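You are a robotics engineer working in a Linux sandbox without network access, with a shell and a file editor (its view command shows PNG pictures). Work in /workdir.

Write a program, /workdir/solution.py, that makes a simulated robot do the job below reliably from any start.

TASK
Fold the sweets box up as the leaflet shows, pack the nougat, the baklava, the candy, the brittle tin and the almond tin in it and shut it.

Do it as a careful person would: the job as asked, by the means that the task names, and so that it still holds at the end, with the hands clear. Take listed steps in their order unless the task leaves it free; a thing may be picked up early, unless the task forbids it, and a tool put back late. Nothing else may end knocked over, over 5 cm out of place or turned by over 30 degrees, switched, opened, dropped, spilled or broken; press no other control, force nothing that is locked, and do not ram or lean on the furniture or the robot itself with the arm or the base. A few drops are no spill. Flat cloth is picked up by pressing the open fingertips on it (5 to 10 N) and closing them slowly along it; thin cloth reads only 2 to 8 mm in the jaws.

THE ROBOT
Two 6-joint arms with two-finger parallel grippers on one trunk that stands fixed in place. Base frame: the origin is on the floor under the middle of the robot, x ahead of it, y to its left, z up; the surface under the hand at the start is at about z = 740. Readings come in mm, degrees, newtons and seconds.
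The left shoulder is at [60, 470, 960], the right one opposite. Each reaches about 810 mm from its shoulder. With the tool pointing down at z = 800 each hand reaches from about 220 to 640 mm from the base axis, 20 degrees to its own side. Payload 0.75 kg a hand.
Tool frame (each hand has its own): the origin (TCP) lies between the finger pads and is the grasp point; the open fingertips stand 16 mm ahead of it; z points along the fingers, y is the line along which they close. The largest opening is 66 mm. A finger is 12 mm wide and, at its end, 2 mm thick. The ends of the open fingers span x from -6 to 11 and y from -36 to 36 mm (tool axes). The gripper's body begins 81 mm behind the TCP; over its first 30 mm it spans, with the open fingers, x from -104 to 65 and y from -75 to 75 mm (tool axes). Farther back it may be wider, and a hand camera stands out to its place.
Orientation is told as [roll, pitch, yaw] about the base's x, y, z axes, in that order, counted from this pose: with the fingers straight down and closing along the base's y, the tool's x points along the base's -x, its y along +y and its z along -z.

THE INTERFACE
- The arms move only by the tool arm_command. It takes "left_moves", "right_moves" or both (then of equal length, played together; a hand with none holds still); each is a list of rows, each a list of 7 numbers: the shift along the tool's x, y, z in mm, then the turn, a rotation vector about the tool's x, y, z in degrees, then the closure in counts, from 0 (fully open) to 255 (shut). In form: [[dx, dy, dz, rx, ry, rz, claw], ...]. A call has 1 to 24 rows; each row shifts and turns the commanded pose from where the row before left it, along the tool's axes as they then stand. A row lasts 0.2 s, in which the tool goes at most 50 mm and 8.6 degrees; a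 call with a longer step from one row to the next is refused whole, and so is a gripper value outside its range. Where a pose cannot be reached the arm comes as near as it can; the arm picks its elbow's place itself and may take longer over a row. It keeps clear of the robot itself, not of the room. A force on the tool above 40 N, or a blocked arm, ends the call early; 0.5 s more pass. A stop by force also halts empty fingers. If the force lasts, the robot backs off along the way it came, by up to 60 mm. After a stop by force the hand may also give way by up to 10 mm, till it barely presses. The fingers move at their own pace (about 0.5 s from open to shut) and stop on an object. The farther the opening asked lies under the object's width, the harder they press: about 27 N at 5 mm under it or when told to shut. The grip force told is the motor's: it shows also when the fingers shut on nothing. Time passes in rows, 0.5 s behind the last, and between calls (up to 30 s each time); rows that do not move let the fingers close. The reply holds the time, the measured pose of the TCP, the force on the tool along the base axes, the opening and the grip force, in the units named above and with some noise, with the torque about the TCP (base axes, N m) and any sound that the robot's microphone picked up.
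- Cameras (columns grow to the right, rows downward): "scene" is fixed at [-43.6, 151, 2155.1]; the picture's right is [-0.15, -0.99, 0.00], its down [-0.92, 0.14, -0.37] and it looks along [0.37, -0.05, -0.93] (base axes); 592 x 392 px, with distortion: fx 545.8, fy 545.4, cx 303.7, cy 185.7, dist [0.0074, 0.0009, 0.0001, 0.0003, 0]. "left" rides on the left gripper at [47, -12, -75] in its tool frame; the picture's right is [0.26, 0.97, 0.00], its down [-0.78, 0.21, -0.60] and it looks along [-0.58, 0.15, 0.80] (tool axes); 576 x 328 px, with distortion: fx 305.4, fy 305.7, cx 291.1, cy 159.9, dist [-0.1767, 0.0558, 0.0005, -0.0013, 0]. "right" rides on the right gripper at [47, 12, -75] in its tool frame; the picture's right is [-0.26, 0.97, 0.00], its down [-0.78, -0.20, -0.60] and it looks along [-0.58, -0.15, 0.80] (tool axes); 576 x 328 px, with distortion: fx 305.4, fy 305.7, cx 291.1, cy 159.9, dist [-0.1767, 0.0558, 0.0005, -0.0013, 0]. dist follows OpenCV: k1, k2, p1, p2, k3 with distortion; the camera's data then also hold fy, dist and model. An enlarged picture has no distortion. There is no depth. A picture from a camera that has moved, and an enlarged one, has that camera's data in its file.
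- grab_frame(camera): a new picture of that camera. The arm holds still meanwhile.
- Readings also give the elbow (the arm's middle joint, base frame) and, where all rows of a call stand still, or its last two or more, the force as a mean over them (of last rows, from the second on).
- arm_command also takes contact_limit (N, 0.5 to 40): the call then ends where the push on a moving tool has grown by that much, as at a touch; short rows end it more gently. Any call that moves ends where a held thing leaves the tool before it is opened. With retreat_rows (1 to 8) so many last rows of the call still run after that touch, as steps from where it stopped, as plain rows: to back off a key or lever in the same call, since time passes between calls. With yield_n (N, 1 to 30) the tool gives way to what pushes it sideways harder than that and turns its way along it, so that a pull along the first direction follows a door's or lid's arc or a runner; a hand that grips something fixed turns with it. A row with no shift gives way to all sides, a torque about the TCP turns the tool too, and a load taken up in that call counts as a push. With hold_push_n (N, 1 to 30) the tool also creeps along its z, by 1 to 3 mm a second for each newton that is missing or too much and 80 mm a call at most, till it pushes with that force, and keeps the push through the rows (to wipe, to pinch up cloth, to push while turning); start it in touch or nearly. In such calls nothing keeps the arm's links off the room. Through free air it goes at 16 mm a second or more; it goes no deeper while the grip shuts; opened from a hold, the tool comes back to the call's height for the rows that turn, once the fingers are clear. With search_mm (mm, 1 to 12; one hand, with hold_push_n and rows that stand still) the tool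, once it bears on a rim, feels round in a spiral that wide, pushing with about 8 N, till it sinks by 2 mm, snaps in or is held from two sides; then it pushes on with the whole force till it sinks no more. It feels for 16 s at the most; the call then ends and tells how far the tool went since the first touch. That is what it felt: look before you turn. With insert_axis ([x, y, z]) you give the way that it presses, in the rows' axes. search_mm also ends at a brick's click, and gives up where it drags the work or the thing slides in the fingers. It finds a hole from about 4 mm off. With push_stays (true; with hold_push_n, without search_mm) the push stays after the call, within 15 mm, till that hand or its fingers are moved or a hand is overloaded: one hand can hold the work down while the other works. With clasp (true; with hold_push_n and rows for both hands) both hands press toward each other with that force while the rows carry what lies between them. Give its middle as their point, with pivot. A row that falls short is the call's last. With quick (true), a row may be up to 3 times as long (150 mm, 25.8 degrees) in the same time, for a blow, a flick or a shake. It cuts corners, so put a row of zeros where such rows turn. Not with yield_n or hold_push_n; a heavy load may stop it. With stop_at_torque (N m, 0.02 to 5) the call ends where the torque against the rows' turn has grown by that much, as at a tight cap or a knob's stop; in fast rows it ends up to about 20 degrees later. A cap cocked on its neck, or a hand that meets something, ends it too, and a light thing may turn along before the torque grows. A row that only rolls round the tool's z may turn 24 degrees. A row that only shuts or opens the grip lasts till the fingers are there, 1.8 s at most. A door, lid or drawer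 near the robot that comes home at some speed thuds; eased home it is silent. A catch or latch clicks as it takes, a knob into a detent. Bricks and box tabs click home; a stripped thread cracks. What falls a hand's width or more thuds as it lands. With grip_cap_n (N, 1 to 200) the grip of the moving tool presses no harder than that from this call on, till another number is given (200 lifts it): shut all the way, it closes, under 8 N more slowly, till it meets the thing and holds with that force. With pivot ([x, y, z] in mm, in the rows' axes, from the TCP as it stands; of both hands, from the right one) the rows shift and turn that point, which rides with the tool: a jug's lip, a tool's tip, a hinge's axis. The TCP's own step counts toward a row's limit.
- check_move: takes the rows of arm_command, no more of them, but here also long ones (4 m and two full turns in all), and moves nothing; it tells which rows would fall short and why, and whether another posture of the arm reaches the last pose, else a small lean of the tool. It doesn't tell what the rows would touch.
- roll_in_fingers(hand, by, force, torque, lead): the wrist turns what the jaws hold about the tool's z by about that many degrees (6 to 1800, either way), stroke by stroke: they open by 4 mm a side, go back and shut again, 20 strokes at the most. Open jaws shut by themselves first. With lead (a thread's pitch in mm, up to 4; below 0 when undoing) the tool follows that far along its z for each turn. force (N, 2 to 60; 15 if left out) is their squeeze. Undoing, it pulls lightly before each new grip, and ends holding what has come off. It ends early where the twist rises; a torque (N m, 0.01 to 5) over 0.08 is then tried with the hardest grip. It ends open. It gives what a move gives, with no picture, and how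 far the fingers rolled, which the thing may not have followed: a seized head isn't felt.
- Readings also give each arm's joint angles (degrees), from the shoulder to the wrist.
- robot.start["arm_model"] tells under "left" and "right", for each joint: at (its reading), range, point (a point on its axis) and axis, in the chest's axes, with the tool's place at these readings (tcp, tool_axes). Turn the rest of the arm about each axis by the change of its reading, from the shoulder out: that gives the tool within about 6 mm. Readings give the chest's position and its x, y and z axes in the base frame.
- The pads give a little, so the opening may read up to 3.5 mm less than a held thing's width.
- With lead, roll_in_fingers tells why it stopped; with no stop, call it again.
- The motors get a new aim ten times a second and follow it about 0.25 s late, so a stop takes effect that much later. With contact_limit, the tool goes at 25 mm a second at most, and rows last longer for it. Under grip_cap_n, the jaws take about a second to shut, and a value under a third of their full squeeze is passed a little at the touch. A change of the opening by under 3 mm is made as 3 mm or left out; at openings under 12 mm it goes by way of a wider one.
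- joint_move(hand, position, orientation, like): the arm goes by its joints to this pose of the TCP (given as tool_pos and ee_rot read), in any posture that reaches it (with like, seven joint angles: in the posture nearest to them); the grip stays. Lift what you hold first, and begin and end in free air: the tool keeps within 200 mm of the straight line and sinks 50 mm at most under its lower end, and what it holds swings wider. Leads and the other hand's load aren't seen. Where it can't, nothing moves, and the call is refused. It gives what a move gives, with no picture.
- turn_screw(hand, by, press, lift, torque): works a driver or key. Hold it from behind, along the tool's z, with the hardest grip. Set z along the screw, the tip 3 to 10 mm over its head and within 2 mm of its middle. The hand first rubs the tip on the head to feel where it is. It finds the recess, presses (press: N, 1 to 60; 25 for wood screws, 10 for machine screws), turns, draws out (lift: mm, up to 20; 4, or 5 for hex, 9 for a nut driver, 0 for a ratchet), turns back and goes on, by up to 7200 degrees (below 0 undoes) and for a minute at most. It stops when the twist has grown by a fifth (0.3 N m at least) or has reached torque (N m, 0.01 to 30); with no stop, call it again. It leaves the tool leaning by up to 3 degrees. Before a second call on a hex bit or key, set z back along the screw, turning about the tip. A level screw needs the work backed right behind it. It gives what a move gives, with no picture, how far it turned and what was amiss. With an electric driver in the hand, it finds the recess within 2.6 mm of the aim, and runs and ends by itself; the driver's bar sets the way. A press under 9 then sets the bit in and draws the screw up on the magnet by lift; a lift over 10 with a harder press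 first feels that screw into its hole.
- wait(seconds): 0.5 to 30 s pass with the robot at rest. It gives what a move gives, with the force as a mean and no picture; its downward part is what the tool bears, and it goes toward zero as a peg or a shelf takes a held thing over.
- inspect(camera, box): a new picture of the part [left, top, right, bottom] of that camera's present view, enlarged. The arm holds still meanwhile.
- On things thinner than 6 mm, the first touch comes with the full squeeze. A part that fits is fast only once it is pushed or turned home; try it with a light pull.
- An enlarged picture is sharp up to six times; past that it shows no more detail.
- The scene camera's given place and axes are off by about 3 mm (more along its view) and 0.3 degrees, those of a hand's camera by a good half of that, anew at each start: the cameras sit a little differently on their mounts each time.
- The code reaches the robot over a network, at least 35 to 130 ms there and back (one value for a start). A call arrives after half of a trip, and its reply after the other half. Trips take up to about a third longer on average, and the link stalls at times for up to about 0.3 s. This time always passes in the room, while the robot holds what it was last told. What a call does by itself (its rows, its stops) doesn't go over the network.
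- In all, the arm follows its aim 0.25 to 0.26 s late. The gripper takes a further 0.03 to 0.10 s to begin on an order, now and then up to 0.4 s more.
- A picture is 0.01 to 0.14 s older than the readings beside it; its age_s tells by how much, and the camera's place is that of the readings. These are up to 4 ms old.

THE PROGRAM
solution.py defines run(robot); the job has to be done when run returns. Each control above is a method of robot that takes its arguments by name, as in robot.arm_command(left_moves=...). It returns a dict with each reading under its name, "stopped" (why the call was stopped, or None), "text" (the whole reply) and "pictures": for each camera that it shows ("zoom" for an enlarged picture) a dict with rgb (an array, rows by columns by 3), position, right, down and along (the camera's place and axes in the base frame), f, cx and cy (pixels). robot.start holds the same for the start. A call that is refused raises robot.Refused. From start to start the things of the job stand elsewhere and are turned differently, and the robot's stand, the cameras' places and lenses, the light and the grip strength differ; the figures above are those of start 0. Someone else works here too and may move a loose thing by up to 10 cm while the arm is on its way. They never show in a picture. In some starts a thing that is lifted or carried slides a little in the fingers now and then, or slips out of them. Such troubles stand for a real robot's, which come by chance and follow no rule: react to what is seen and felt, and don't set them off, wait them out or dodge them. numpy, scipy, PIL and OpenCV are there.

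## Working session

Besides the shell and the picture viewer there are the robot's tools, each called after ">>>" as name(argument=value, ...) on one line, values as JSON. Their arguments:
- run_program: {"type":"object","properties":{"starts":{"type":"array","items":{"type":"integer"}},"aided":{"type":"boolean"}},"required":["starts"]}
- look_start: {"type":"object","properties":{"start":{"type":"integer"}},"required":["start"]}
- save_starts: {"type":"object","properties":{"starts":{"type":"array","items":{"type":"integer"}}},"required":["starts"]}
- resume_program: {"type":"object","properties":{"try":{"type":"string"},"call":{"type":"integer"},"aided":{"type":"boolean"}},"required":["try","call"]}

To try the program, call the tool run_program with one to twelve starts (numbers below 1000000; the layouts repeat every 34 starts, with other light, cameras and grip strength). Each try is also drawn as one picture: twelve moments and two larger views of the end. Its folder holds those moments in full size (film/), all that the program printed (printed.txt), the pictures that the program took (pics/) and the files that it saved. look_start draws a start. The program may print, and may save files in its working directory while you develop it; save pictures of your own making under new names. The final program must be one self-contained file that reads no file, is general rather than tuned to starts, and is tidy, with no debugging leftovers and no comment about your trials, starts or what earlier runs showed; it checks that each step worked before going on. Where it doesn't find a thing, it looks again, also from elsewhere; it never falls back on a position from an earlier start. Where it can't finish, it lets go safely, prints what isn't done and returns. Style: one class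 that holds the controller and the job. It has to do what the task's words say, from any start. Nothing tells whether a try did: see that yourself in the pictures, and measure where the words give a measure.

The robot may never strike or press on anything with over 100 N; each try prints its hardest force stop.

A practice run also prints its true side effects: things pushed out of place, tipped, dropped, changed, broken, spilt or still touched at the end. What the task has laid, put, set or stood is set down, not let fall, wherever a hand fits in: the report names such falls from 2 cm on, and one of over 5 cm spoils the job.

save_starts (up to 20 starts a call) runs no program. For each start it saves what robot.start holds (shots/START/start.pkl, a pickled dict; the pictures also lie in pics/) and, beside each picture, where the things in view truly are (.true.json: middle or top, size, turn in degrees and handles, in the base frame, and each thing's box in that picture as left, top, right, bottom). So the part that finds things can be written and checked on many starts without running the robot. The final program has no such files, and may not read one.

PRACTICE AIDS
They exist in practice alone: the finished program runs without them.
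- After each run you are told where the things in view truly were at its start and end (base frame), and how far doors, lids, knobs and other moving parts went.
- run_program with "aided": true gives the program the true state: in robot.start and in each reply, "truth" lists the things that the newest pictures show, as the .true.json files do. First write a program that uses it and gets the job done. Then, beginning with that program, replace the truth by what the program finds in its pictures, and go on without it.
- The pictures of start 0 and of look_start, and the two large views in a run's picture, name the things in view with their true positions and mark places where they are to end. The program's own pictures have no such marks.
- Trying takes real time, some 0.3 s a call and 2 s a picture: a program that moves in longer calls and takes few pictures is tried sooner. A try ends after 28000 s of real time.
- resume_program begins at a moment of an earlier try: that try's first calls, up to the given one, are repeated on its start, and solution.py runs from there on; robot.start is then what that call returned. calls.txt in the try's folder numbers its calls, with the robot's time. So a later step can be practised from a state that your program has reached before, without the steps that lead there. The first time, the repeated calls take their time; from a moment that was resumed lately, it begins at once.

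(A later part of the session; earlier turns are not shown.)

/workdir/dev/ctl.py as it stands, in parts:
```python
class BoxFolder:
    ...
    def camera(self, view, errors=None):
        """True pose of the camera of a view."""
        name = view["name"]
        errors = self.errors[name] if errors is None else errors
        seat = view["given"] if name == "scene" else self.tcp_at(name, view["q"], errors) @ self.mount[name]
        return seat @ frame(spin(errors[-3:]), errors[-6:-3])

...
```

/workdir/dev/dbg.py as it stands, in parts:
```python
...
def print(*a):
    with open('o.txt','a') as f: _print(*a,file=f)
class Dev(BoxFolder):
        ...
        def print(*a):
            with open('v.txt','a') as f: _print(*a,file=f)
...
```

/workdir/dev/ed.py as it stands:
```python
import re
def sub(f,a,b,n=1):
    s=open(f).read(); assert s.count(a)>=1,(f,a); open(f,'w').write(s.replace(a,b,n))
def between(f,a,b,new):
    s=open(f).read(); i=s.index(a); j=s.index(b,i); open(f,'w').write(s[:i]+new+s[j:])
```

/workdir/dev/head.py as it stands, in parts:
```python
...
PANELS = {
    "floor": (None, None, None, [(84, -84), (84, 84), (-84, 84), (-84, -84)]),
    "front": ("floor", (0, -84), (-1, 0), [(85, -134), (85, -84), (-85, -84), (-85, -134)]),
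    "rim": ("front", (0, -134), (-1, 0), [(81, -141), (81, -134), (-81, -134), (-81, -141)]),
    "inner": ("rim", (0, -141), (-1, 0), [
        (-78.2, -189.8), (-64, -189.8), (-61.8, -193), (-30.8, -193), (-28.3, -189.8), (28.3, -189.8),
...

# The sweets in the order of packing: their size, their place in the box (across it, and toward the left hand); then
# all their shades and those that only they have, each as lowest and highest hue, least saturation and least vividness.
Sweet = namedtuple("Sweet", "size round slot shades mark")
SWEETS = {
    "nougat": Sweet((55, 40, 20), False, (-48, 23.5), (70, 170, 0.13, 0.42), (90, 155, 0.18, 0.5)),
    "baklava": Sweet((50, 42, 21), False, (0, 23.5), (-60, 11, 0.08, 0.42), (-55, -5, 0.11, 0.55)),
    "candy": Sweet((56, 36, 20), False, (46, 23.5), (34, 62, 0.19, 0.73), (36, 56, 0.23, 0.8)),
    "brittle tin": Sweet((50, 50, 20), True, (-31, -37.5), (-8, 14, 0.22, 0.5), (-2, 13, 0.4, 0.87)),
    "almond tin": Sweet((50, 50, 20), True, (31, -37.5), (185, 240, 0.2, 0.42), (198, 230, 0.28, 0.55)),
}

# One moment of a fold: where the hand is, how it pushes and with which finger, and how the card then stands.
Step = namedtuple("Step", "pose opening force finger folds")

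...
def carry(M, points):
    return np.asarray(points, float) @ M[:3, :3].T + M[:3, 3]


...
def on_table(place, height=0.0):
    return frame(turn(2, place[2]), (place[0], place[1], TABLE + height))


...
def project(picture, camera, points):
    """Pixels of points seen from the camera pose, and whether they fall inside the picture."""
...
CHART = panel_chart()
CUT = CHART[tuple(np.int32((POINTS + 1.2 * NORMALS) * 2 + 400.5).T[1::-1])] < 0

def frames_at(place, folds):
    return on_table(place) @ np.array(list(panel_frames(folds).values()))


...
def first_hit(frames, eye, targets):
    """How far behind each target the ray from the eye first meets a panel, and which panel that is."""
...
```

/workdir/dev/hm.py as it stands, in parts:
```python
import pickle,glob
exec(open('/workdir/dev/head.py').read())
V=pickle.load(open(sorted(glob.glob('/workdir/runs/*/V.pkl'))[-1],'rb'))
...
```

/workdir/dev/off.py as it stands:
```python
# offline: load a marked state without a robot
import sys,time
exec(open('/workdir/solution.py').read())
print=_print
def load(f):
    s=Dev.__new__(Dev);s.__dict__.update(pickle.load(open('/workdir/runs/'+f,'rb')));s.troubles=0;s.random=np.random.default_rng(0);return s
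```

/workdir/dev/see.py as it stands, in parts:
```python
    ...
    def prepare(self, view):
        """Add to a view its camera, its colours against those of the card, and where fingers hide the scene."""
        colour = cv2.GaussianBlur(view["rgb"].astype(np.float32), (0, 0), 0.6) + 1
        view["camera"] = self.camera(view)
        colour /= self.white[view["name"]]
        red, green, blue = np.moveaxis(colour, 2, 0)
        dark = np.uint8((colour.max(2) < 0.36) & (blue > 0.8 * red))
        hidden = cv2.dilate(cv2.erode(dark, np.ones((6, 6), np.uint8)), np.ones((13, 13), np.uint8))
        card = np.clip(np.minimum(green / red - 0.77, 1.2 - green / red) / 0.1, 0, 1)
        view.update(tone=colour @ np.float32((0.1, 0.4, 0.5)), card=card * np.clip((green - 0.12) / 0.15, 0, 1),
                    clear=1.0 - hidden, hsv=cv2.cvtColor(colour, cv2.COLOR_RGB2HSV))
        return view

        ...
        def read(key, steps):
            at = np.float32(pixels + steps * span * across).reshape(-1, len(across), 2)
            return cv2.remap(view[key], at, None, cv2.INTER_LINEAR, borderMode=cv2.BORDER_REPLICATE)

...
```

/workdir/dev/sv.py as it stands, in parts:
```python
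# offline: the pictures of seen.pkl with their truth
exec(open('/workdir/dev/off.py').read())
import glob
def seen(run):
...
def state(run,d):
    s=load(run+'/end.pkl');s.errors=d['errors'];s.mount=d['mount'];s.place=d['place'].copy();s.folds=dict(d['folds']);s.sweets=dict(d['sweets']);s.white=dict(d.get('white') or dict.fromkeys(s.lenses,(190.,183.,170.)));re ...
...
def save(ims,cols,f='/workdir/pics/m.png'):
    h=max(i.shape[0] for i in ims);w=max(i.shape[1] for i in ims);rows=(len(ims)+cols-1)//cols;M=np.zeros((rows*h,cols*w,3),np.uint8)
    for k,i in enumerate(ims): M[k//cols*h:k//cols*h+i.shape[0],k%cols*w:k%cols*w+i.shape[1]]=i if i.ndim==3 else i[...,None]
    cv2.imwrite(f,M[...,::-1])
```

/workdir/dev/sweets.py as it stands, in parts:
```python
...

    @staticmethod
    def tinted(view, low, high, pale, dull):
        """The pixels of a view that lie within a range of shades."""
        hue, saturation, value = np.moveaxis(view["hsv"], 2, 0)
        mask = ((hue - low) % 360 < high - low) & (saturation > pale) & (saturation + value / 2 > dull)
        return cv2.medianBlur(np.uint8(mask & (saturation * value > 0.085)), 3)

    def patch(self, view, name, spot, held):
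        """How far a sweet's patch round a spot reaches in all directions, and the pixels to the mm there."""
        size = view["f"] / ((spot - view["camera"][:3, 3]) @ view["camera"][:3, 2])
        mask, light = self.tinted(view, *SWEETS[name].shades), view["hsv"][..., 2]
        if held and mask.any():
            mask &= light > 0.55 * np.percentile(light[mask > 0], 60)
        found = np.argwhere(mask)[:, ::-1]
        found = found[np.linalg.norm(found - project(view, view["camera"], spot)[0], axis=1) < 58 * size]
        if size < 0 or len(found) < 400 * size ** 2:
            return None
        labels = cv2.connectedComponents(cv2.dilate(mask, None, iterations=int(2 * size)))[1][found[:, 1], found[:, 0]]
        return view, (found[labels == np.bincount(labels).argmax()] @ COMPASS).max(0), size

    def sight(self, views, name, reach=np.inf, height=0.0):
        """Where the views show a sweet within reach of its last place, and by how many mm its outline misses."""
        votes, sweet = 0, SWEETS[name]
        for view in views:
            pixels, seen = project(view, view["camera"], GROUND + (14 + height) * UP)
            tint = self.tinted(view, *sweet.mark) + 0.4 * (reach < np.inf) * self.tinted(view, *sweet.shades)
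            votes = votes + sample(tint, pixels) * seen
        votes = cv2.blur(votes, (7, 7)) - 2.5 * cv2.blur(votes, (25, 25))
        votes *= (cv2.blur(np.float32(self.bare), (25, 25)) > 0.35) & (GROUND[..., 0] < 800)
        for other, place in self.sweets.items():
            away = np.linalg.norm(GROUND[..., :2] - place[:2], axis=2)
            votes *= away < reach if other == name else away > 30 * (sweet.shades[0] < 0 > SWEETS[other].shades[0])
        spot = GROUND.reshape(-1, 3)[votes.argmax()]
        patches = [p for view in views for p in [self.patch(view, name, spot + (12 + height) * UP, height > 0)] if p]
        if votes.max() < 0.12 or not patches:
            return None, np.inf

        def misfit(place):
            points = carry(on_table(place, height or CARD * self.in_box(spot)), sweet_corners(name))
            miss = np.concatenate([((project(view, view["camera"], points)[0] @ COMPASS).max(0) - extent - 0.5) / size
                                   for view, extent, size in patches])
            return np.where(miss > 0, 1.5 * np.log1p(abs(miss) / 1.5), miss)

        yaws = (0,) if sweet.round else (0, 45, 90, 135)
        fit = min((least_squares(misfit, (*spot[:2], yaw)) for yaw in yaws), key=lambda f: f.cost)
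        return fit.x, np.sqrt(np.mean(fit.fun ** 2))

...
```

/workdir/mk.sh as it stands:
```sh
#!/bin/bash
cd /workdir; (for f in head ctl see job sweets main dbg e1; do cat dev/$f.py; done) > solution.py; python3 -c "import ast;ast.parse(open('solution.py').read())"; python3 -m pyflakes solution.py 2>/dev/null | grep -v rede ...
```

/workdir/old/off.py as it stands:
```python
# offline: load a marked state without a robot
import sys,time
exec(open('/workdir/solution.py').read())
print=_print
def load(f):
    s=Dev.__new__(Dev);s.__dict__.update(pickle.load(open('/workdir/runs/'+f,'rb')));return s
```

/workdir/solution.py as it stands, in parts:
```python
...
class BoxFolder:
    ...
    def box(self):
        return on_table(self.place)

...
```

```bash
cd /workdir; cat > /tmp/c.py <<'E'
exec(open('/workdir/dev/sv.py').read())
np.set_printoptions(precision=2)
from collections import defaultdict
D=defaultdict(list)
for f in sorted(glob.glob('/workdir/runs/05[345]*/seen.pkl')):
    run=f.split('/')[-2];A=seen(run)
    for i,d in enumerate(A):
        if d['kind']=='box' and i%3 or 'white' not in d: continue
        s=state(run,d)
        for v in d['views']:
            C=s.camera(v);c=(cv2.GaussianBlur(v['rgb'].astype(np.float32),(0,0),.6)+1)/np.float32(d['white'][v['name']])*np.float32((1,.963,.895));H=cv2.cvtColor(c,cv2.COLOR_RGB2HSV)
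            F=frames_at(d['place'],d['folds'])
            def get(P):
                px,ok=project(v,C,P);ok&=first_hit(F,C[:3,3],P)[0]>-2.5
                h=H[tuple(np.int32(px[ok]).T[::-1])];h=h[h[:,2]>.33];h[:,0]=(h[:,0]+90)%360-90;return h
            for n,t in d.get('true',{}).items():
                if d.get('height'): continue
                P=on_table((*t['centre'][:2],t['yaw']),t['centre'][2]-740)
                h=get(carry(P,[(x,y,10) for x in range(-15,16,3) for y in range(-9,10,3)]))
                if len(h)>60: D[n,d['kind']].append(np.median(h,0))
            for k,(n,p) in enumerate(PANELS.items()):
                h=get(carry(F[k],[np.r_[np.mean(p[3],0)+(x,y),1.5] for x in range(-9,10,3) for y in range(-9,10,3)]))
                if len(h)>40: D['card',d['kind']].append(np.median(h,0))
for k,L in sorted(D.items()):
    L=np.array(L);print(k,len(L),*[np.percentile(L[:,j],(2,10,50,90,98)) for j in range(3)])
E
python3 /tmp/c.py; ls shots | wc -l; cat dev/vt.py | head -30
```

```text
('almond tin', 'box') 40 [203.92 207.52 209.3  211.87 212.2 ] [0.09 0.1  0.32 0.39 0.45] [0.66 0.7  0.82 0.93 0.98]
('almond tin', 'sweet') 10 [206.56 206.74 208.16 209.55 210.34] [0.32 0.33 0.4  0.46 0.5 ] [0.63 0.66 0.88 1.   1.02]
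('baklava', 'box') 35 [-4.72 -0.98 -0.06  0.61  0.97] [0.2  0.2  0.24 0.28 0.3 ] [0.87 0.89 0.96 1.07 1.13]
('baklava', 'sweet') 51 [-2.36 -1.94 -1.51  1.95  3.53] [0.12 0.15 0.18 0.23 0.3 ] [0.93 0.98 1.06 1.12 1.21]
('brittle tin', 'box') 49 [ 5.86  8.42  9.63 10.74 11.19] [0.23 0.39 0.45 0.59 0.71] [0.87 0.9  1.02 1.11 1.15]
('brittle tin', 'sweet') 11 [8.35 8.42 8.62 9.06 9.19] [0.33 0.48 0.51 0.65 0.81] [0.89 1.04 1.08 1.17 1.21]
('candy', 'box') 57 [38.15 38.58 42.42 44.42 44.52] [0.4  0.44 0.69 0.86 0.87] [0.88 0.9  0.97 1.07 1.13]
('candy', 'sweet') 68 [35.92 36.18 37.32 39.06 41.34] [0.18 0.18 0.35 0.49 0.66] [0.94 1.04 1.11 1.21 1.27]
('card', 'box') 2199 [31.54 35.13 38.77 40.11 40.68] [0.09 0.1  0.13 0.38 0.45] [0.5  0.65 0.93 1.06 1.12]
('card', 'sweet') 116 [ 2.34 31.71 37.17 40.45 43.2 ] [0.08 0.1  0.2  0.37 0.44] [0.43 0.65 0.9  1.1  1.15]
('nougat', 'box') 63 [102.23 102.74 105.14 106.82 108.98] [0.29 0.32 0.35 0.43 0.46] [0.53 0.65 0.76 0.86 0.9 ]
('nougat', 'sweet') 23 [102.81 104.14 106.23 111.08 111.91] [0.17 0.23 0.29 0.44 0.46] [0.58 0.66 0.86 0.98 1.04]
24
exec(open('/workdir/dev/sv.py').read())
nm=lambda k:k if isinstance(k,str) else k[0].replace('front ','f').replace('back ','b')+'+-'[k[1]<0]
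def test(run,show=(),only=None,crop=True):
    prev=None;ims=[];out=[]
    for i,d in enumerate(seen(run)):
        if d['kind']!='box': continue
        s=state(run,d);s.place,s.folds=d['before'][0].copy(),dict(d['before'][1])
        if prev:
            for k in s.folds:
                if s.folds[k]==prev[1][k]: s.folds[k]=prev[0][k]
        if only and i not in only: continue
        t=time.time();views=[s.prepare(v) for v in d['views']];L=[]
        globals()['print']=lambda *a:L.append(a[0].split()[-1])
        try: s.locate(views,d['moved'])
        except Failed: L.append('LOST')
        globals()['print']=_print
        prev=(dict(s.folds),d['mine'][1]);bad=' '.join(f"{nm(k)}={v:.0f}({d['folds'][k]:.0f})" for k,v in s.folds.items() if k in d['known'] and abs(v-d['folds'][k])>2.5)
        out.append(f"{i}:{'/'.join(L)}"+(f" [{bad}]" if bad else ''))
        if i in show:
            for v in views:
                im=draw(s,v,scale=2);px=project(v,s.camera(v),carry(s.box(),(0,0,0)))[0]*2;x,y=np.int32(np.clip(px-(300,200),0,(1152-600,650-400)));ims.append(im[y:y+400,x:x+600] if crop else draw(s,v))
    if ims: save(ims,2)
    print(run,*out)
if __name__=='__main__':
    for a in sys.argv[1:]:
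        r,*sh=a.split(',');test(r,show=list(map(int,sh)),crop=False)
```

```bash
cd /workdir; cat > /tmp/e.py <<'E'
exec(open('/workdir/dev/ed.py').read())
between('dev/head.py','# The sweets in the order of packing','# One moment of a fold','''# The sweets in the order of packing: their size, their place in the box (across it, and toward the left hand); then
# all their shades and those that only they have, each as lowest and highest hue, least saturation and least vividness.
Sweet = namedtuple("Sweet", "size round slot shades mark")
SWEETS = {
    "nougat": Sweet((55, 40, 20), False, (-48, 23.5), (78, 160, 0.14, 0.42), (92, 130, 0.2, 0.52)),
    "baklava": Sweet((50, 42, 21), False, (0, 23.5), (-35, 13, 0.12, 0.42), (-20, 4, 0.15, 0.6)),
    "candy": Sweet((56, 36, 20), False, (46, 23.5), (32.5, 60, 0.25, 0.79), (37, 52, 0.31, 0.87)),
    "brittle tin": Sweet((50, 50, 20), True, (-31, -37.5), (-5, 16, 0.27, 0.55), (4, 15, 0.44, 0.91)),
    "almond tin": Sweet((50, 50, 20), True, (31, -37.5), (180, 240, 0.12, 0.4), (198, 225, 0.2, 0.5)),
}
CARD_TINT = np.float32((1.0, 0.963, 0.895))

''')
sub('dev/head.py','''CUT = CHART[''','''FACE = np.argwhere(CHART[::10, ::10] >= 0) * 10
CUT = CHART[''')
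sub('dev/see.py','hsv=cv2.cvtColor(colour, cv2.COLOR_RGB2HSV))','hsv=cv2.cvtColor(colour * CARD_TINT, cv2.COLOR_RGB2HSV))')
between('dev/sweets.py','    @staticmethod\n    def tinted','        if held and mask.any','''    @staticmethod
    def tinted(view, low, high, pale, dull, glare=False):
        """The pixels of a view that lie within a range of shades; where glare is allowed for, paler ones count too."""
        hue, saturation, value = np.moveaxis(view["hsv"], 2, 0)
        vivid = (saturation > pale) & (saturation + value / 2 > dull) | glare & (saturation > 0.09) & (value > 0.85)
        return cv2.medianBlur(np.uint8(((hue - low) % 360 < high - low) & vivid & (saturation * value > 0.085)), 3)

    def beside_box(self, view):
        """The pixels of a view that are well clear of the box."""
        frames, mask = frames_at(self.place, self.folds)[CHART[tuple(FACE.T)]], np.zeros_like(view["red"], np.uint8)
        points = np.einsum("nij,nj->ni", frames[:, :3, 1::-1], FACE / 2 - 200) + frames[:, :3, 3]
        pixels, seen = project(view, view["camera"], points)
        mask[tuple(np.int32(pixels[seen]).T[::-1])] = 1
        return cv2.dilate(mask, np.ones((25, 25), np.uint8)) == 0

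    def patch(self, view, name, spot, held):
        """How far a sweet's patch round a spot reaches in all directions, and the pixels to the mm there."""
        size = view["f"] / ((spot - view["camera"][:3, 3]) @ view["camera"][:3, 2])
        mask, light = self.tinted(view, *SWEETS[name].shades, self.beside_box(view)), view["hsv"][..., 2]
''')
sub('dev/sweets.py','''            tint = self.tinted(view, *sweet.mark) + 0.4 * (reach < np.inf) * self.tinted(view, *sweet.shades)
''','''            shades = self.tinted(view, *sweet.shades, self.beside_box(view))
            tint = self.tinted(view, *sweet.mark) + 0.4 * (reach < np.inf) * shades
''')
E
cp solution.py /tmp/old_solution.py; python3 /tmp/e.py
cat > dev/st.py <<'E'
import os,sys
SRC=os.environ.get('SRC','/workdir/solution.py')
exec(open('/workdir/dev/sv.py').read().replace("exec(open('/workdir/dev/off.py').read())","exec(open('/workdir/dev/off.py').read().replace('/workdir/solution.py',SRC))"))
from collections import defaultdict
def err(n,r,t):
    if r[0] is None: return None
    return np.r_[r[0][:2]-t[:2],0 if SWEETS[n].round else (r[0][2]-t[2]+90)%180-90,r[1]]
if __name__=='__main__':
  D=defaultdict(list);np.set_printoptions(precision=1);bad=[]
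  for f in sorted(glob.glob('/workdir/runs/%s*/seen.pkl'%sys.argv[1])):
    run=f.split('/')[-2]
    for i,d in enumerate(seen(run)):
        if d['kind'] not in sys.argv[2:] or d['kind']=='box' and i%4: continue
        s=state(run,d);views=[s.prepare(v) for v in d['views']];h=d.get('height',0)
        for n in [d['name']] if d['kind']=='sweet' else SWEETS:
            if n not in d.get('true',{}): continue
            t=np.r_[d['true'][n]['centre'][:2],d['true'][n]['yaw']];s.sweets[n]=t+(4,-4,0)
            e=err(n,s.sight(views,n,40 if h else 150,h),t);D[d['kind']+('H' if h else ''),n].append(e)
            if e is None and d['kind']=='sweet' or e is not None and (abs(e[:2]).max()>6 or abs(e[2])>8 or e[3]>2.5): bad.append(f'{run[:3]}/{run[9:]} {i} {d["kind"][0]} {n[:4]} {e}')
  print(*bad[:40],sep='; ')
  for k,L in sorted(D.items()):
    a=np.array([e for e in L if e is not None]);print(k,len(L),'seen',len(a),'median',np.median(abs(a),0),'90%',np.percentile(abs(a),90,axis=0))
E
./mk.sh; (SRC=/tmp/old_solution.py python3 dev/st.py '05[345]' sweet box > /tmp/o1 &  python3 dev/st.py '05[345]' sweet box > /tmp/o2; wait); cat /tmp/o1; echo; cat /tmp/o2
```

```text
053/0 4 b noug [-1.6  2.5 14.6  1.5]; 053/0 4 b almo [-2.8 32.6  0.   2.4]; 053/0 8 b noug [-1.2  1.5 15.6  1.6]; 053/0 8 b almo [-1.9 26.8  0.   2.3]; 053/0 12 b noug [-0.3  0.6 20.6  2. ]; 053/0 12 b brit [1.9 7.1 0.  1.7]; 053/0 16 b noug [-0.4 -0.4 21.2  2. ]; 053/11 4 b bakl [ -2.6   0.3 -10.8   1. ]; 053/11 4 b brit [-30.7  -8.3   0.    2.9]; 053/11 4 b almo [-0.5 -6.3  0.   1.9]; 053/11 8 b bakl [ -2.4  -0.  -10.8   0.9]; 053/11 8 b almo [-2.3 -7.6  0.   2. ]; 053/11 12 b brit [-29.7  -7.6   0.    2.9]; 053/11 12 b almo [-0.7 -6.2  0.   2. ]; 053/14 8 b bakl [-7.1  0.6  6.2  1.7]; 053/14 12 b bakl [-15.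    1.3   0.6   2. ]; 053/18 12 b bakl [ -3.9   2.7 -12.1   1.4]; 053/18 12 b almo [-2.4 35.   0.   2.5]; 053/18 16 b bakl [ -6.    1.4 -40.9   1.6]; 053/18 16 b almo [-3.6 40.3  0.   2.6]; 054/0 8 b noug [-2.4  1.9 10.7  1.3]; 054/0 8 b almo [-5.5 44.8  0.   2.6]; 054/0 12 b noug [-2.4  3.  11.9  1.3]; 054/0 12 b almo [-6.  47.8  0.   2.7]; 054/0 16 b noug [-2.2  2.8 10.1  1.3]; 054/0 20 b noug [-2.2  2.   9.5  1.3]; 054/0 20 b brit [-0.2  6.9  0.   1.1]; 054/0 20 b almo [-4.6 43.6  0.   2.6]; 054/0 24 b noug [-2.5  2.4 11.4  1.3]; 054/0 24 b cand [-7.5 -8.8 10.1  2.2]; 054/0 24 b almo [-4.6 39.4  0.   2.5]; 054/0 28 b noug [-2.7  3.2  9.9  1.3]; 054/0 28 b almo [-5.2 50.7  0.   2.7]; 054/14 12 b bakl [-2.8 -3.6  1.1  2.8]; 054/18 4 b brit [ -7.5 -19.2   0.    1.3]; 054/18 8 b brit [ -8.2 -19.9   0.    1.4]; 054/18 12 b brit [ -7.6 -18.7   0.    1.2]; 054/18 16 b brit [ -6.8 -17.    0.    1.2]; 054/18 20 b brit [ -7.7 -17.    0.    1.2]; 054/18 20 b almo [-6.7  3.6  0.   2.2]
('box', 'almond tin') 53 seen 45 median [2.3 3.1 0.  1.9] 90% [ 4.8 39.9  0.   2.6]
('box', 'baklava') 53 seen 37 median [2.  1.6 1.1 1. ] 90% [ 4.8  4.6 10.8  1.8]
('box', 'brittle tin') 53 seen 46 median [1.  4.3 0.  1.3] 90% [ 7.6 16.8  0.   1.8]
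('box', 'candy') 53 seen 40 median [1.4 1.  2.7 1.1] 90% [3.8 3.3 5.  2.1]
('box', 'nougat') 53 seen 52 median [1.9 1.  3.3 1.5] 90% [ 3.4  3.2 21.2  2.4]
('sweet', 'almond tin') 4 seen 4 median [0.9 2.8 0.  0.5] 90% [1.7 3.2 0.  0.6]
('sweet', 'baklava') 39 seen 39 median [1.7 0.4 0.3 0.4] 90% [1.9 2.8 0.5 0.7]
('sweet', 'brittle tin') 6 seen 6 median [1.3 2.7 0.  0.5] 90% [2.1 3.3 0.  0.7]
('sweet', 'candy') 53 seen 39 median [1.9 3.6 0.7 0.7] 90% [2.1 3.8 0.9 1.2]
('sweet', 'nougat') 15 seen 15 median [1.3 2.  0.3 0.8] 90% [2.2 2.3 0.6 1. ]
('sweetH', 'almond tin') 1 seen 1 median [0.1 3.9 0.  1. ] 90% [0.1 3.9 0.  1. ]
('sweetH', 'baklava') 3 seen 3 median [1.3 2.6 0.9 0.9] 90% [2.1 3.5 1.8 1.2]
('sweetH', 'brittle tin') 2 seen 2 median [1.9 7.6 0.  5. ] 90% [ 2.1 11.9  0.   8.6]
('sweetH', 'candy') 2 seen 2 median [0.4 2.  1.2 1.2] 90% [0.6 3.3 2.  1.3]
('sweetH', 'nougat') 5 seen 5 median [1.1 0.9 0.3 1. ] 90% [1.5 3.3 0.6 1.3]
Traceback (most recent call last):
  File "/workdir/dev/st.py", line 18, in <module>
    e=err(n,s.sight(views,n,40 if h else 150,h),t);D[d['kind']+('H' if h else ''),n].append(e)
            ~~~~~~~^^^^^^^^^^^^^^^^^^^^^^^^^^^^
  File "<string>", line 1563, in sight
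  File "<string>", line 1539, in beside_box
KeyError: 'red'
```

```bash
cd /workdir; sed -i 's/np.zeros_like(view\["red"\], np.uint8)/np.zeros_like(view["tone"], np.uint8)/' dev/sweets.py; ./mk.sh; python3 dev/st.py '05[345]' sweet box
```

```text
053/0 4 b noug [-0.9  4.7 16.4  1.8]; 053/0 4 b almo [-2.7 32.9  0.   2.4]; 053/0 8 b noug [-0.3  3.5 21.3  1.7]; 053/0 8 b almo [-1.6 27.6  0.   2.3]; 053/0 12 b noug [ 0.  -1.  27.8  2.1]; 053/0 16 b noug [ 0.3  0.4 28.4  2.1]; 053/11 4 b noug [-1.8  0.7 -8.3  1.4]; 053/11 4 b brit [-30.7  -8.3   0.    2.8]; 053/11 4 b almo [-1.9 -8.   0.   2.1]; 053/11 8 b bakl [ -2.3  -0.1 -10.8   1. ]; 053/11 8 b almo [-2.3 -7.9  0.   2.2]; 053/11 12 b noug [-1.9  1.  -8.2  1.4]; 053/11 12 b bakl [ -2.6  -0.6 -10.9   0.9]; 053/11 12 b brit [-29.7  -7.6   0.    2.8]; 053/11 12 b almo [-2.2 -9.6  0.   2.2]; 053/14 4 b noug [-3.6 -0.4 -3.9  2.6]; 053/14 8 b bakl [-6.8  0.8  6.2  1.7]; 053/14 8 b cand [-3.6 -0.9  8.2  1.1]; 053/14 12 b bakl [-15.    1.7   0.6   2. ]; 053/18 12 b bakl [ -2.5   1.9 -11.9   1.5]; 053/18 12 b almo [-1.8 37.1  0.   2.7]; 053/18 16 b bakl [ -5.6   1.2 -42.6   1.7]; 053/18 16 b almo [-3.2 42.3  0.   2.8]; 054/0 4 b noug [-2.   3.2 14.1  1.6]; 054/0 8 b noug [-1.9  3.8 12.7  1.6]; 054/0 8 b brit [-0.   6.2  0.   0.9]; 054/0 8 b almo [-5.4 45.1  0.   2.7]; 054/0 12 b noug [-2.   4.5 13.8  1.6]; 054/0 12 b brit [-0.3  6.1  0.   1. ]; 054/0 16 b noug [-1.4  2.6 13.   1.6]; 054/0 20 b noug [-1.3  3.2 13.6  1.6]; 054/0 20 b brit [0.5 6.1 0.  1. ]; 054/0 20 b almo [-4.5 43.9  0.   2.7]; 054/0 24 b noug [-1.9  3.  14.4  1.7]; 054/0 24 b cand [-7.5 -8.9 10.1  2.2]; 054/0 24 b almo [-4.5 39.6  0.   2.5]; 054/0 28 b noug [-1.9  3.4 13.   1.7]; 054/0 28 b cand [-3.6 -6.  -0.6  1. ]; 054/0 36 b brit [-0.3  6.2  0.   1.2]; 054/14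 4 b noug [-3.8 -1.2 -6.   2.5]
('box', 'almond tin') 53 seen 43 median [2.1 5.3 0.  2.1] 90% [ 4.6 36.3  0.   2.5]
('box', 'baklava') 53 seen 37 median [2.1 1.7 1.8 1.2] 90% [ 4.4  4.8 10.8  1.9]
('box', 'brittle tin') 53 seen 46 median [0.9 4.8 0.  1. ] 90% [ 7.8 21.3  0.   1.5]
('box', 'candy') 53 seen 40 median [1.5 1.  2.4 1.2] 90% [3.6 3.1 4.7 2.2]
('box', 'nougat') 53 seen 52 median [1.8 2.5 4.7 1.7] 90% [ 3.6  4.7 28.4  2.4]
('sweet', 'almond tin') 4 seen 4 median [0.9 2.8 0.  0.5] 90% [1.7 3.2 0.  0.7]
('sweet', 'baklava') 39 seen 39 median [1.8 0.5 0.3 0.5] 90% [2.  2.9 0.5 0.8]
('sweet', 'brittle tin') 6 seen 6 median [1.5 2.7 0.  0.6] 90% [2.1 3.2 0.  0.7]
('sweet', 'candy') 53 seen 53 median [2.  3.5 0.7 0.6] 90% [2.3 3.7 0.9 0.8]
('sweet', 'nougat') 15 seen 15 median [1.1 1.9 0.2 0.9] 90% [2.2 2.3 0.8 1. ]
('sweetH', 'almond tin') 1 seen 1 median [0.1 4.  0.  1. ] 90% [0.1 4.  0.  1. ]
('sweetH', 'baklava') 3 seen 3 median [1.2 3.8 0.9 0.4] 90% [2.2 3.8 2.  1.1]
('sweetH', 'brittle tin') 2 seen 2 median [2.2 8.3 0.  5.6] 90% [ 2.2 13.1  0.   9.7]
('sweetH', 'candy') 2 seen 2 median [0.4 2.  1.2 1.2] 90% [0.7 3.2 2.  1.3]
('sweetH', 'nougat') 5 seen 5 median [1.2 0.9 0.5 1.1] 90% [1.5 3.3 1.4 1.3]
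```

```bash
cd /workdir; cat > /tmp/a.py <<'E'
exec(open('/workdir/dev/sv.py').read())
ims=[]
for run in ('055_start0','054_start18','054_start7'):
    D=[d for d in seen(run) if d['kind']=='sweet' and ('tin' in d['name'] and (d['height'] or run>'055'))]
    for d in D[:6]:
        s=state(run,d);v=s.prepare(d['views'][0]);n=d['name'];m=s.tinted(v,*SWEETS[n].shades,s.beside_box(v))
        im=v['rgb'].copy();c=cv2.findContours(m,cv2.RETR_LIST,cv2.CHAIN_APPROX_NONE)[0];cv2.drawContours(im,c,-1,(0,255,0),1)
        im=cv2.resize(im,None,fx=.75,fy=.75,interpolation=cv2.INTER_AREA)
        cv2.putText(im,f"{run[:3]} {d['call']} {d['name']}",(3,14),0,.5,(255,0,255),1);ims.append(im)
save(ims,3)
E
python3 /tmp/a.py
```

```text
(no output)
```

View /workdir/pics/m.png

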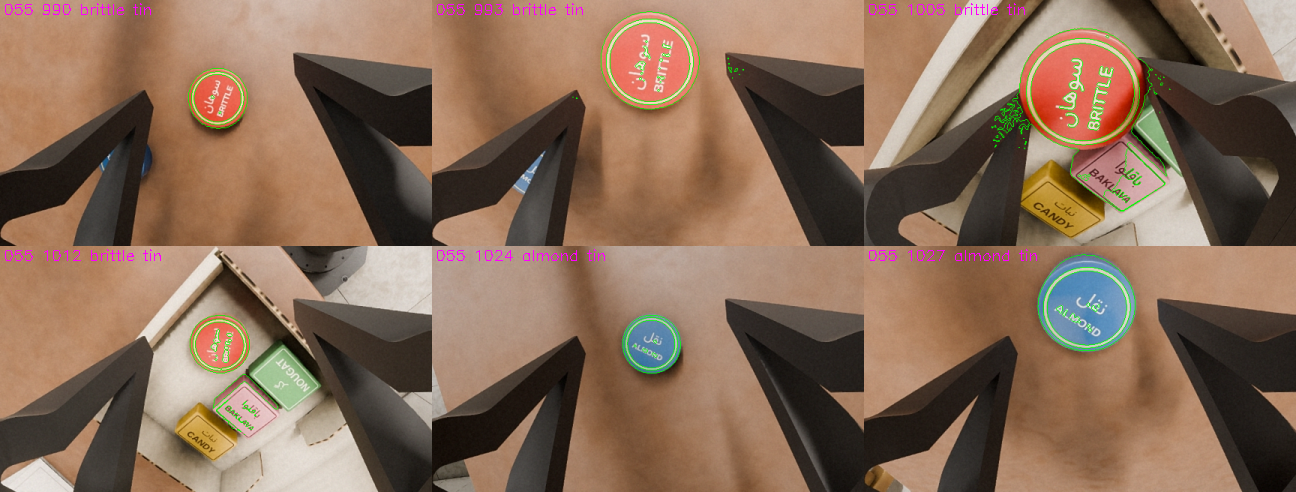

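```bash
cd /workdir; grep -h -E "^calibrated|^blank" runs/*/o.txt | sed -E "s/[', ]+/ /g" | cut -c1-90 | paste - - | sort -u -k2,4 | cut -c1-140 | head -40; grep -h share runs/05[45]*/o.txt | sort | uniq -c | awk '{printf "%s:%s ",$3,$1}'; grep -l -i -E "moved|slip" runs/*/calls.txt | head
```

```text
calibrated [ s l l l l l l r r r r r r ] 0.27 [481.5 -72.1 25.5]	blank [410. 16. 3.] 2.9228191
blank [410. 16. 3.] 2.9222991	blank [478. -84. 24.] 3.5192752
0.25:2 0.46:1 0.48:1 0.49:3 0.50:2 0.51:5 0.52:2 0.53:5 0.54:7 0.55:6 0.56:5 0.57:9 0.58:14 0.59:11 0.60:5 0.61:3 0.62:5 0.63:1 0.64:2 0.70:1 0.75:1 0.76:1 0.78:5 0.79:1 0.80:4 0.82:4 0.83:4 0.84:3 0.85:3 0.86:3 0.87:3 0.88:2 0.89:2 0.90:2 0.91:4 0.92:3 0.93:1 0.95:3 0.96:3 0.97:1 0.98:4 
```

```bash
cd /workdir; for d in runs/05[0-4]*; do echo -n "$d: "; grep -h -E "^calibrated|^blank|^table" $d/o.txt 2>/dev/null| sed -E "s/[', ]+/ /g" | tr '\n' ' ' | cut -c1-150; echo; done; grep -B2 -A2 "share 0.25" runs/05[45]*/o.txt | cut -c1-170; grep -h "share 0.[45]" -A1 runs/054_start7/o.txt | cut -c1-150 | head -20; ls runs/054_start7; tail -30 runs/054_start7/calls.txt | cut -c1-200 | head -5
```

```text
runs/050_start0: blank [478. -84. 24.] 3.5193486 calibrated [ s l l l l l l r r r r r r ] 0.24 [481.5 -72.2 25.5] table 265.0 660.0 

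runs/050_start14: blank [402. 56. 174.] 3.711263 calibrated [ s l l l l l l r r r r r r ] 0.25 [402.2 48.4 173. ] table 220.0 640.0 

runs/050_start18: blank [326. 36. 141.] 2.836613 calibrated [ s l l l l l l r r r r r r ] 0.35 [324.9 37.8 141.5] table 204.86073629421332 615.0 

runs/050_start21: blank [ 442. -136. -3.] 3.950892 calibrated [ s l l l l l l r r r r r r ] 0.25 [ 456.6 -135.6 -2.7] table 225.0 645.0 

runs/050_start3: blank [ 422. -100. 21.] 3.618925 calibrated [ s l l l l l l r r r r r r ] 0.27 [422.1 -99.4 21.2] table 265.0 635.0 

runs/050_start7: blank [ 454. -108. 36.] 3.714425 calibrated [ s l l l l l l r r r r r r ] 0.25 [ 457.8 -111.5 36.1] table 260.0 630.0 

runs/051_start0: 
runs/052_start0: 
runs/053_start0: blank [478. -84. 24.] 3.5192752 calibrated [ s l l l l l l r r r r r r ] 0.25 [481.3 -72.2 25.5] table 265.0 660.0 

runs/053_start11: blank [410. 16. 3.] 2.9227366 calibrated [ s l l l l l l r r r r r r ] 0.29 [405.9 5.2 2.1] table 270.0 660.0 

runs/053_start14: blank [402. 56. 174.] 3.711263 calibrated [ s l l l l l l r r r r r r ] 0.25 [402.6 48.2 173. ] table 220.0 640.0 

runs/053_start18: blank [326. 36. 141.] 2.836628 calibrated [ s l l l l l l r r r r r r ] 0.41 [323.7 37.7 141.4] table 195.0 615.0 

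runs/053_start7: blank [ 454. -108. 36.] 3.7141364 calibrated [ s l l l l l l r r r r r r ] 0.23 [ 457.7 -111.4 36.1] table 265.0 630.0 

runs/054_start0: blank [478. -84. 24.] 3.5192752 calibrated [ s l l l l l l r r r r r r ] 0.26 [481.4 -72. 25.5] table 265.0 660.0 

runs/054_start14: blank [402. 56. 174.] 3.7114582 calibrated [ s l l l l l l r r r r r r ] 0.25 [402.2 48.3 173. ] table 220.0 640.0 

runs/054_start18: blank [326. 36. 141.] 2.8366232 calibrated [ s l l l l l l r r r r r r ] 0.47 [324.2 37.8 141.5] table 200.0 615.0 

runs/054_start7: blank [ 454. -108. 36.] 3.7157598 calibrated [ s l l l l l l r r r r r r ] 0.24 [ 458.1 -111.8 36.1] table 260.0 630.0 

runs/054_start0/o.txt-67 dragged tip [ 28.3 246.4   2.8] e [ 0.3  2.8 -0.2] F [-6.   4.8 14.3] w 38.8 | 456 -72 741 13.0  
runs/054_start0/o.txt-67 dragged tip [-111.6  -50.5    2.8] e [-2.  -5.1 -0.2] F [ 6.5 -1.8  5.2] w 40.6 | 456 -72 741 13.0  
runs/054_start0/o.txt:  share 0.25
runs/054_start0/o.txt-  share 0.95
runs/054_start0/o.txt-77 SEE [455.1 -68.4  13.1] err [-0.9  3.3  0.2] 
--
runs/054_start7/o.txt-79 dragged tip [111.7 253.1   3.2] e [-3.2  0.7  0.2] F [-6.7  2.5 12. ] w 39.5 | 437 -80 741 13.0  
runs/054_start7/o.txt-79 dragged tip [-76.8  -9.3   3. ] e [-3.  -3.2  0. ] F [ 5.8 -4.1  6.9] w 40.3 | 437 -80 741 13.0  
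runs/054_start7/o.txt:  share 0.25
runs/054_start7/o.txt-  share 0.95
runs/054_start7/o.txt-89 SEE [437.2 -78.9  13.1] err [ 1.2  1.1 -0.1] 
  share 0.56
774 SEE [400.7 -76.7   1.7] err [ 0.4  0.2 -0.2] rim=80(75) inner=99(104) back=23(24) lid=8(8) bear-=85(84) wing-=86(90)
--
  share 0.56
798 SEE [399.9 -76.6   1.4] err [-0.3  0.6 -0.4] rim=80(75) inner=99(104) back=42(44) wing-=86(90)
--
  share 0.57
812 SEE [387.4 -11.7   0.4] err [ 0.2  0.3 -0.1] rim=80(75) inner=99(104) lid=3(8) flap=79(76) wing-=86(89)
--
  share 0.58
848 SEE [388.7 -13.3   0.5] err [ 0.7  0.7 -0.2] rim=80(75) inner=99(104) back=39 lid=8(8) bear-=88 wing-=85(89)
--
  share 0.58
879 SEE [388.5 -13.2   0.5] err [ 0.3  0.6 -0.2] rim=80(75) inner=99(104) wing-=86(89)
--
  share 0.57
910 SEE [388.3 -13.4   0.5] err [ 0.1  0.5 -0.2] rim=80(75) inner=99(104) wing-=86(89)
--
  share 0.59
941 SEE [388.4 -13.    0.5] err [ 0.3  0.8 -0.2] rim=80(75) inner=99(104) wing-=86(89)
back.pkl
bare.png
bears.pkl
calls.txt
ears.pkl
end.pkl
film
film.png
flap.pkl
left_side.pkl
left_wing.pkl
log.pkl
o.txt
pics
printed.txt
right_side.pkl
right_wing.pkl
seen.pkl
solution.py
step1.pkl
step2.pkl
step3.pkl
step4.pkl
step5.pkl
v.txt
1009 1647.2 s arm_command
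1010 1647.2 s grab_frame
1011 1647.3 s grab_frame
1012 1648.2 s arm_command
1013 1649.2 s arm_command
```

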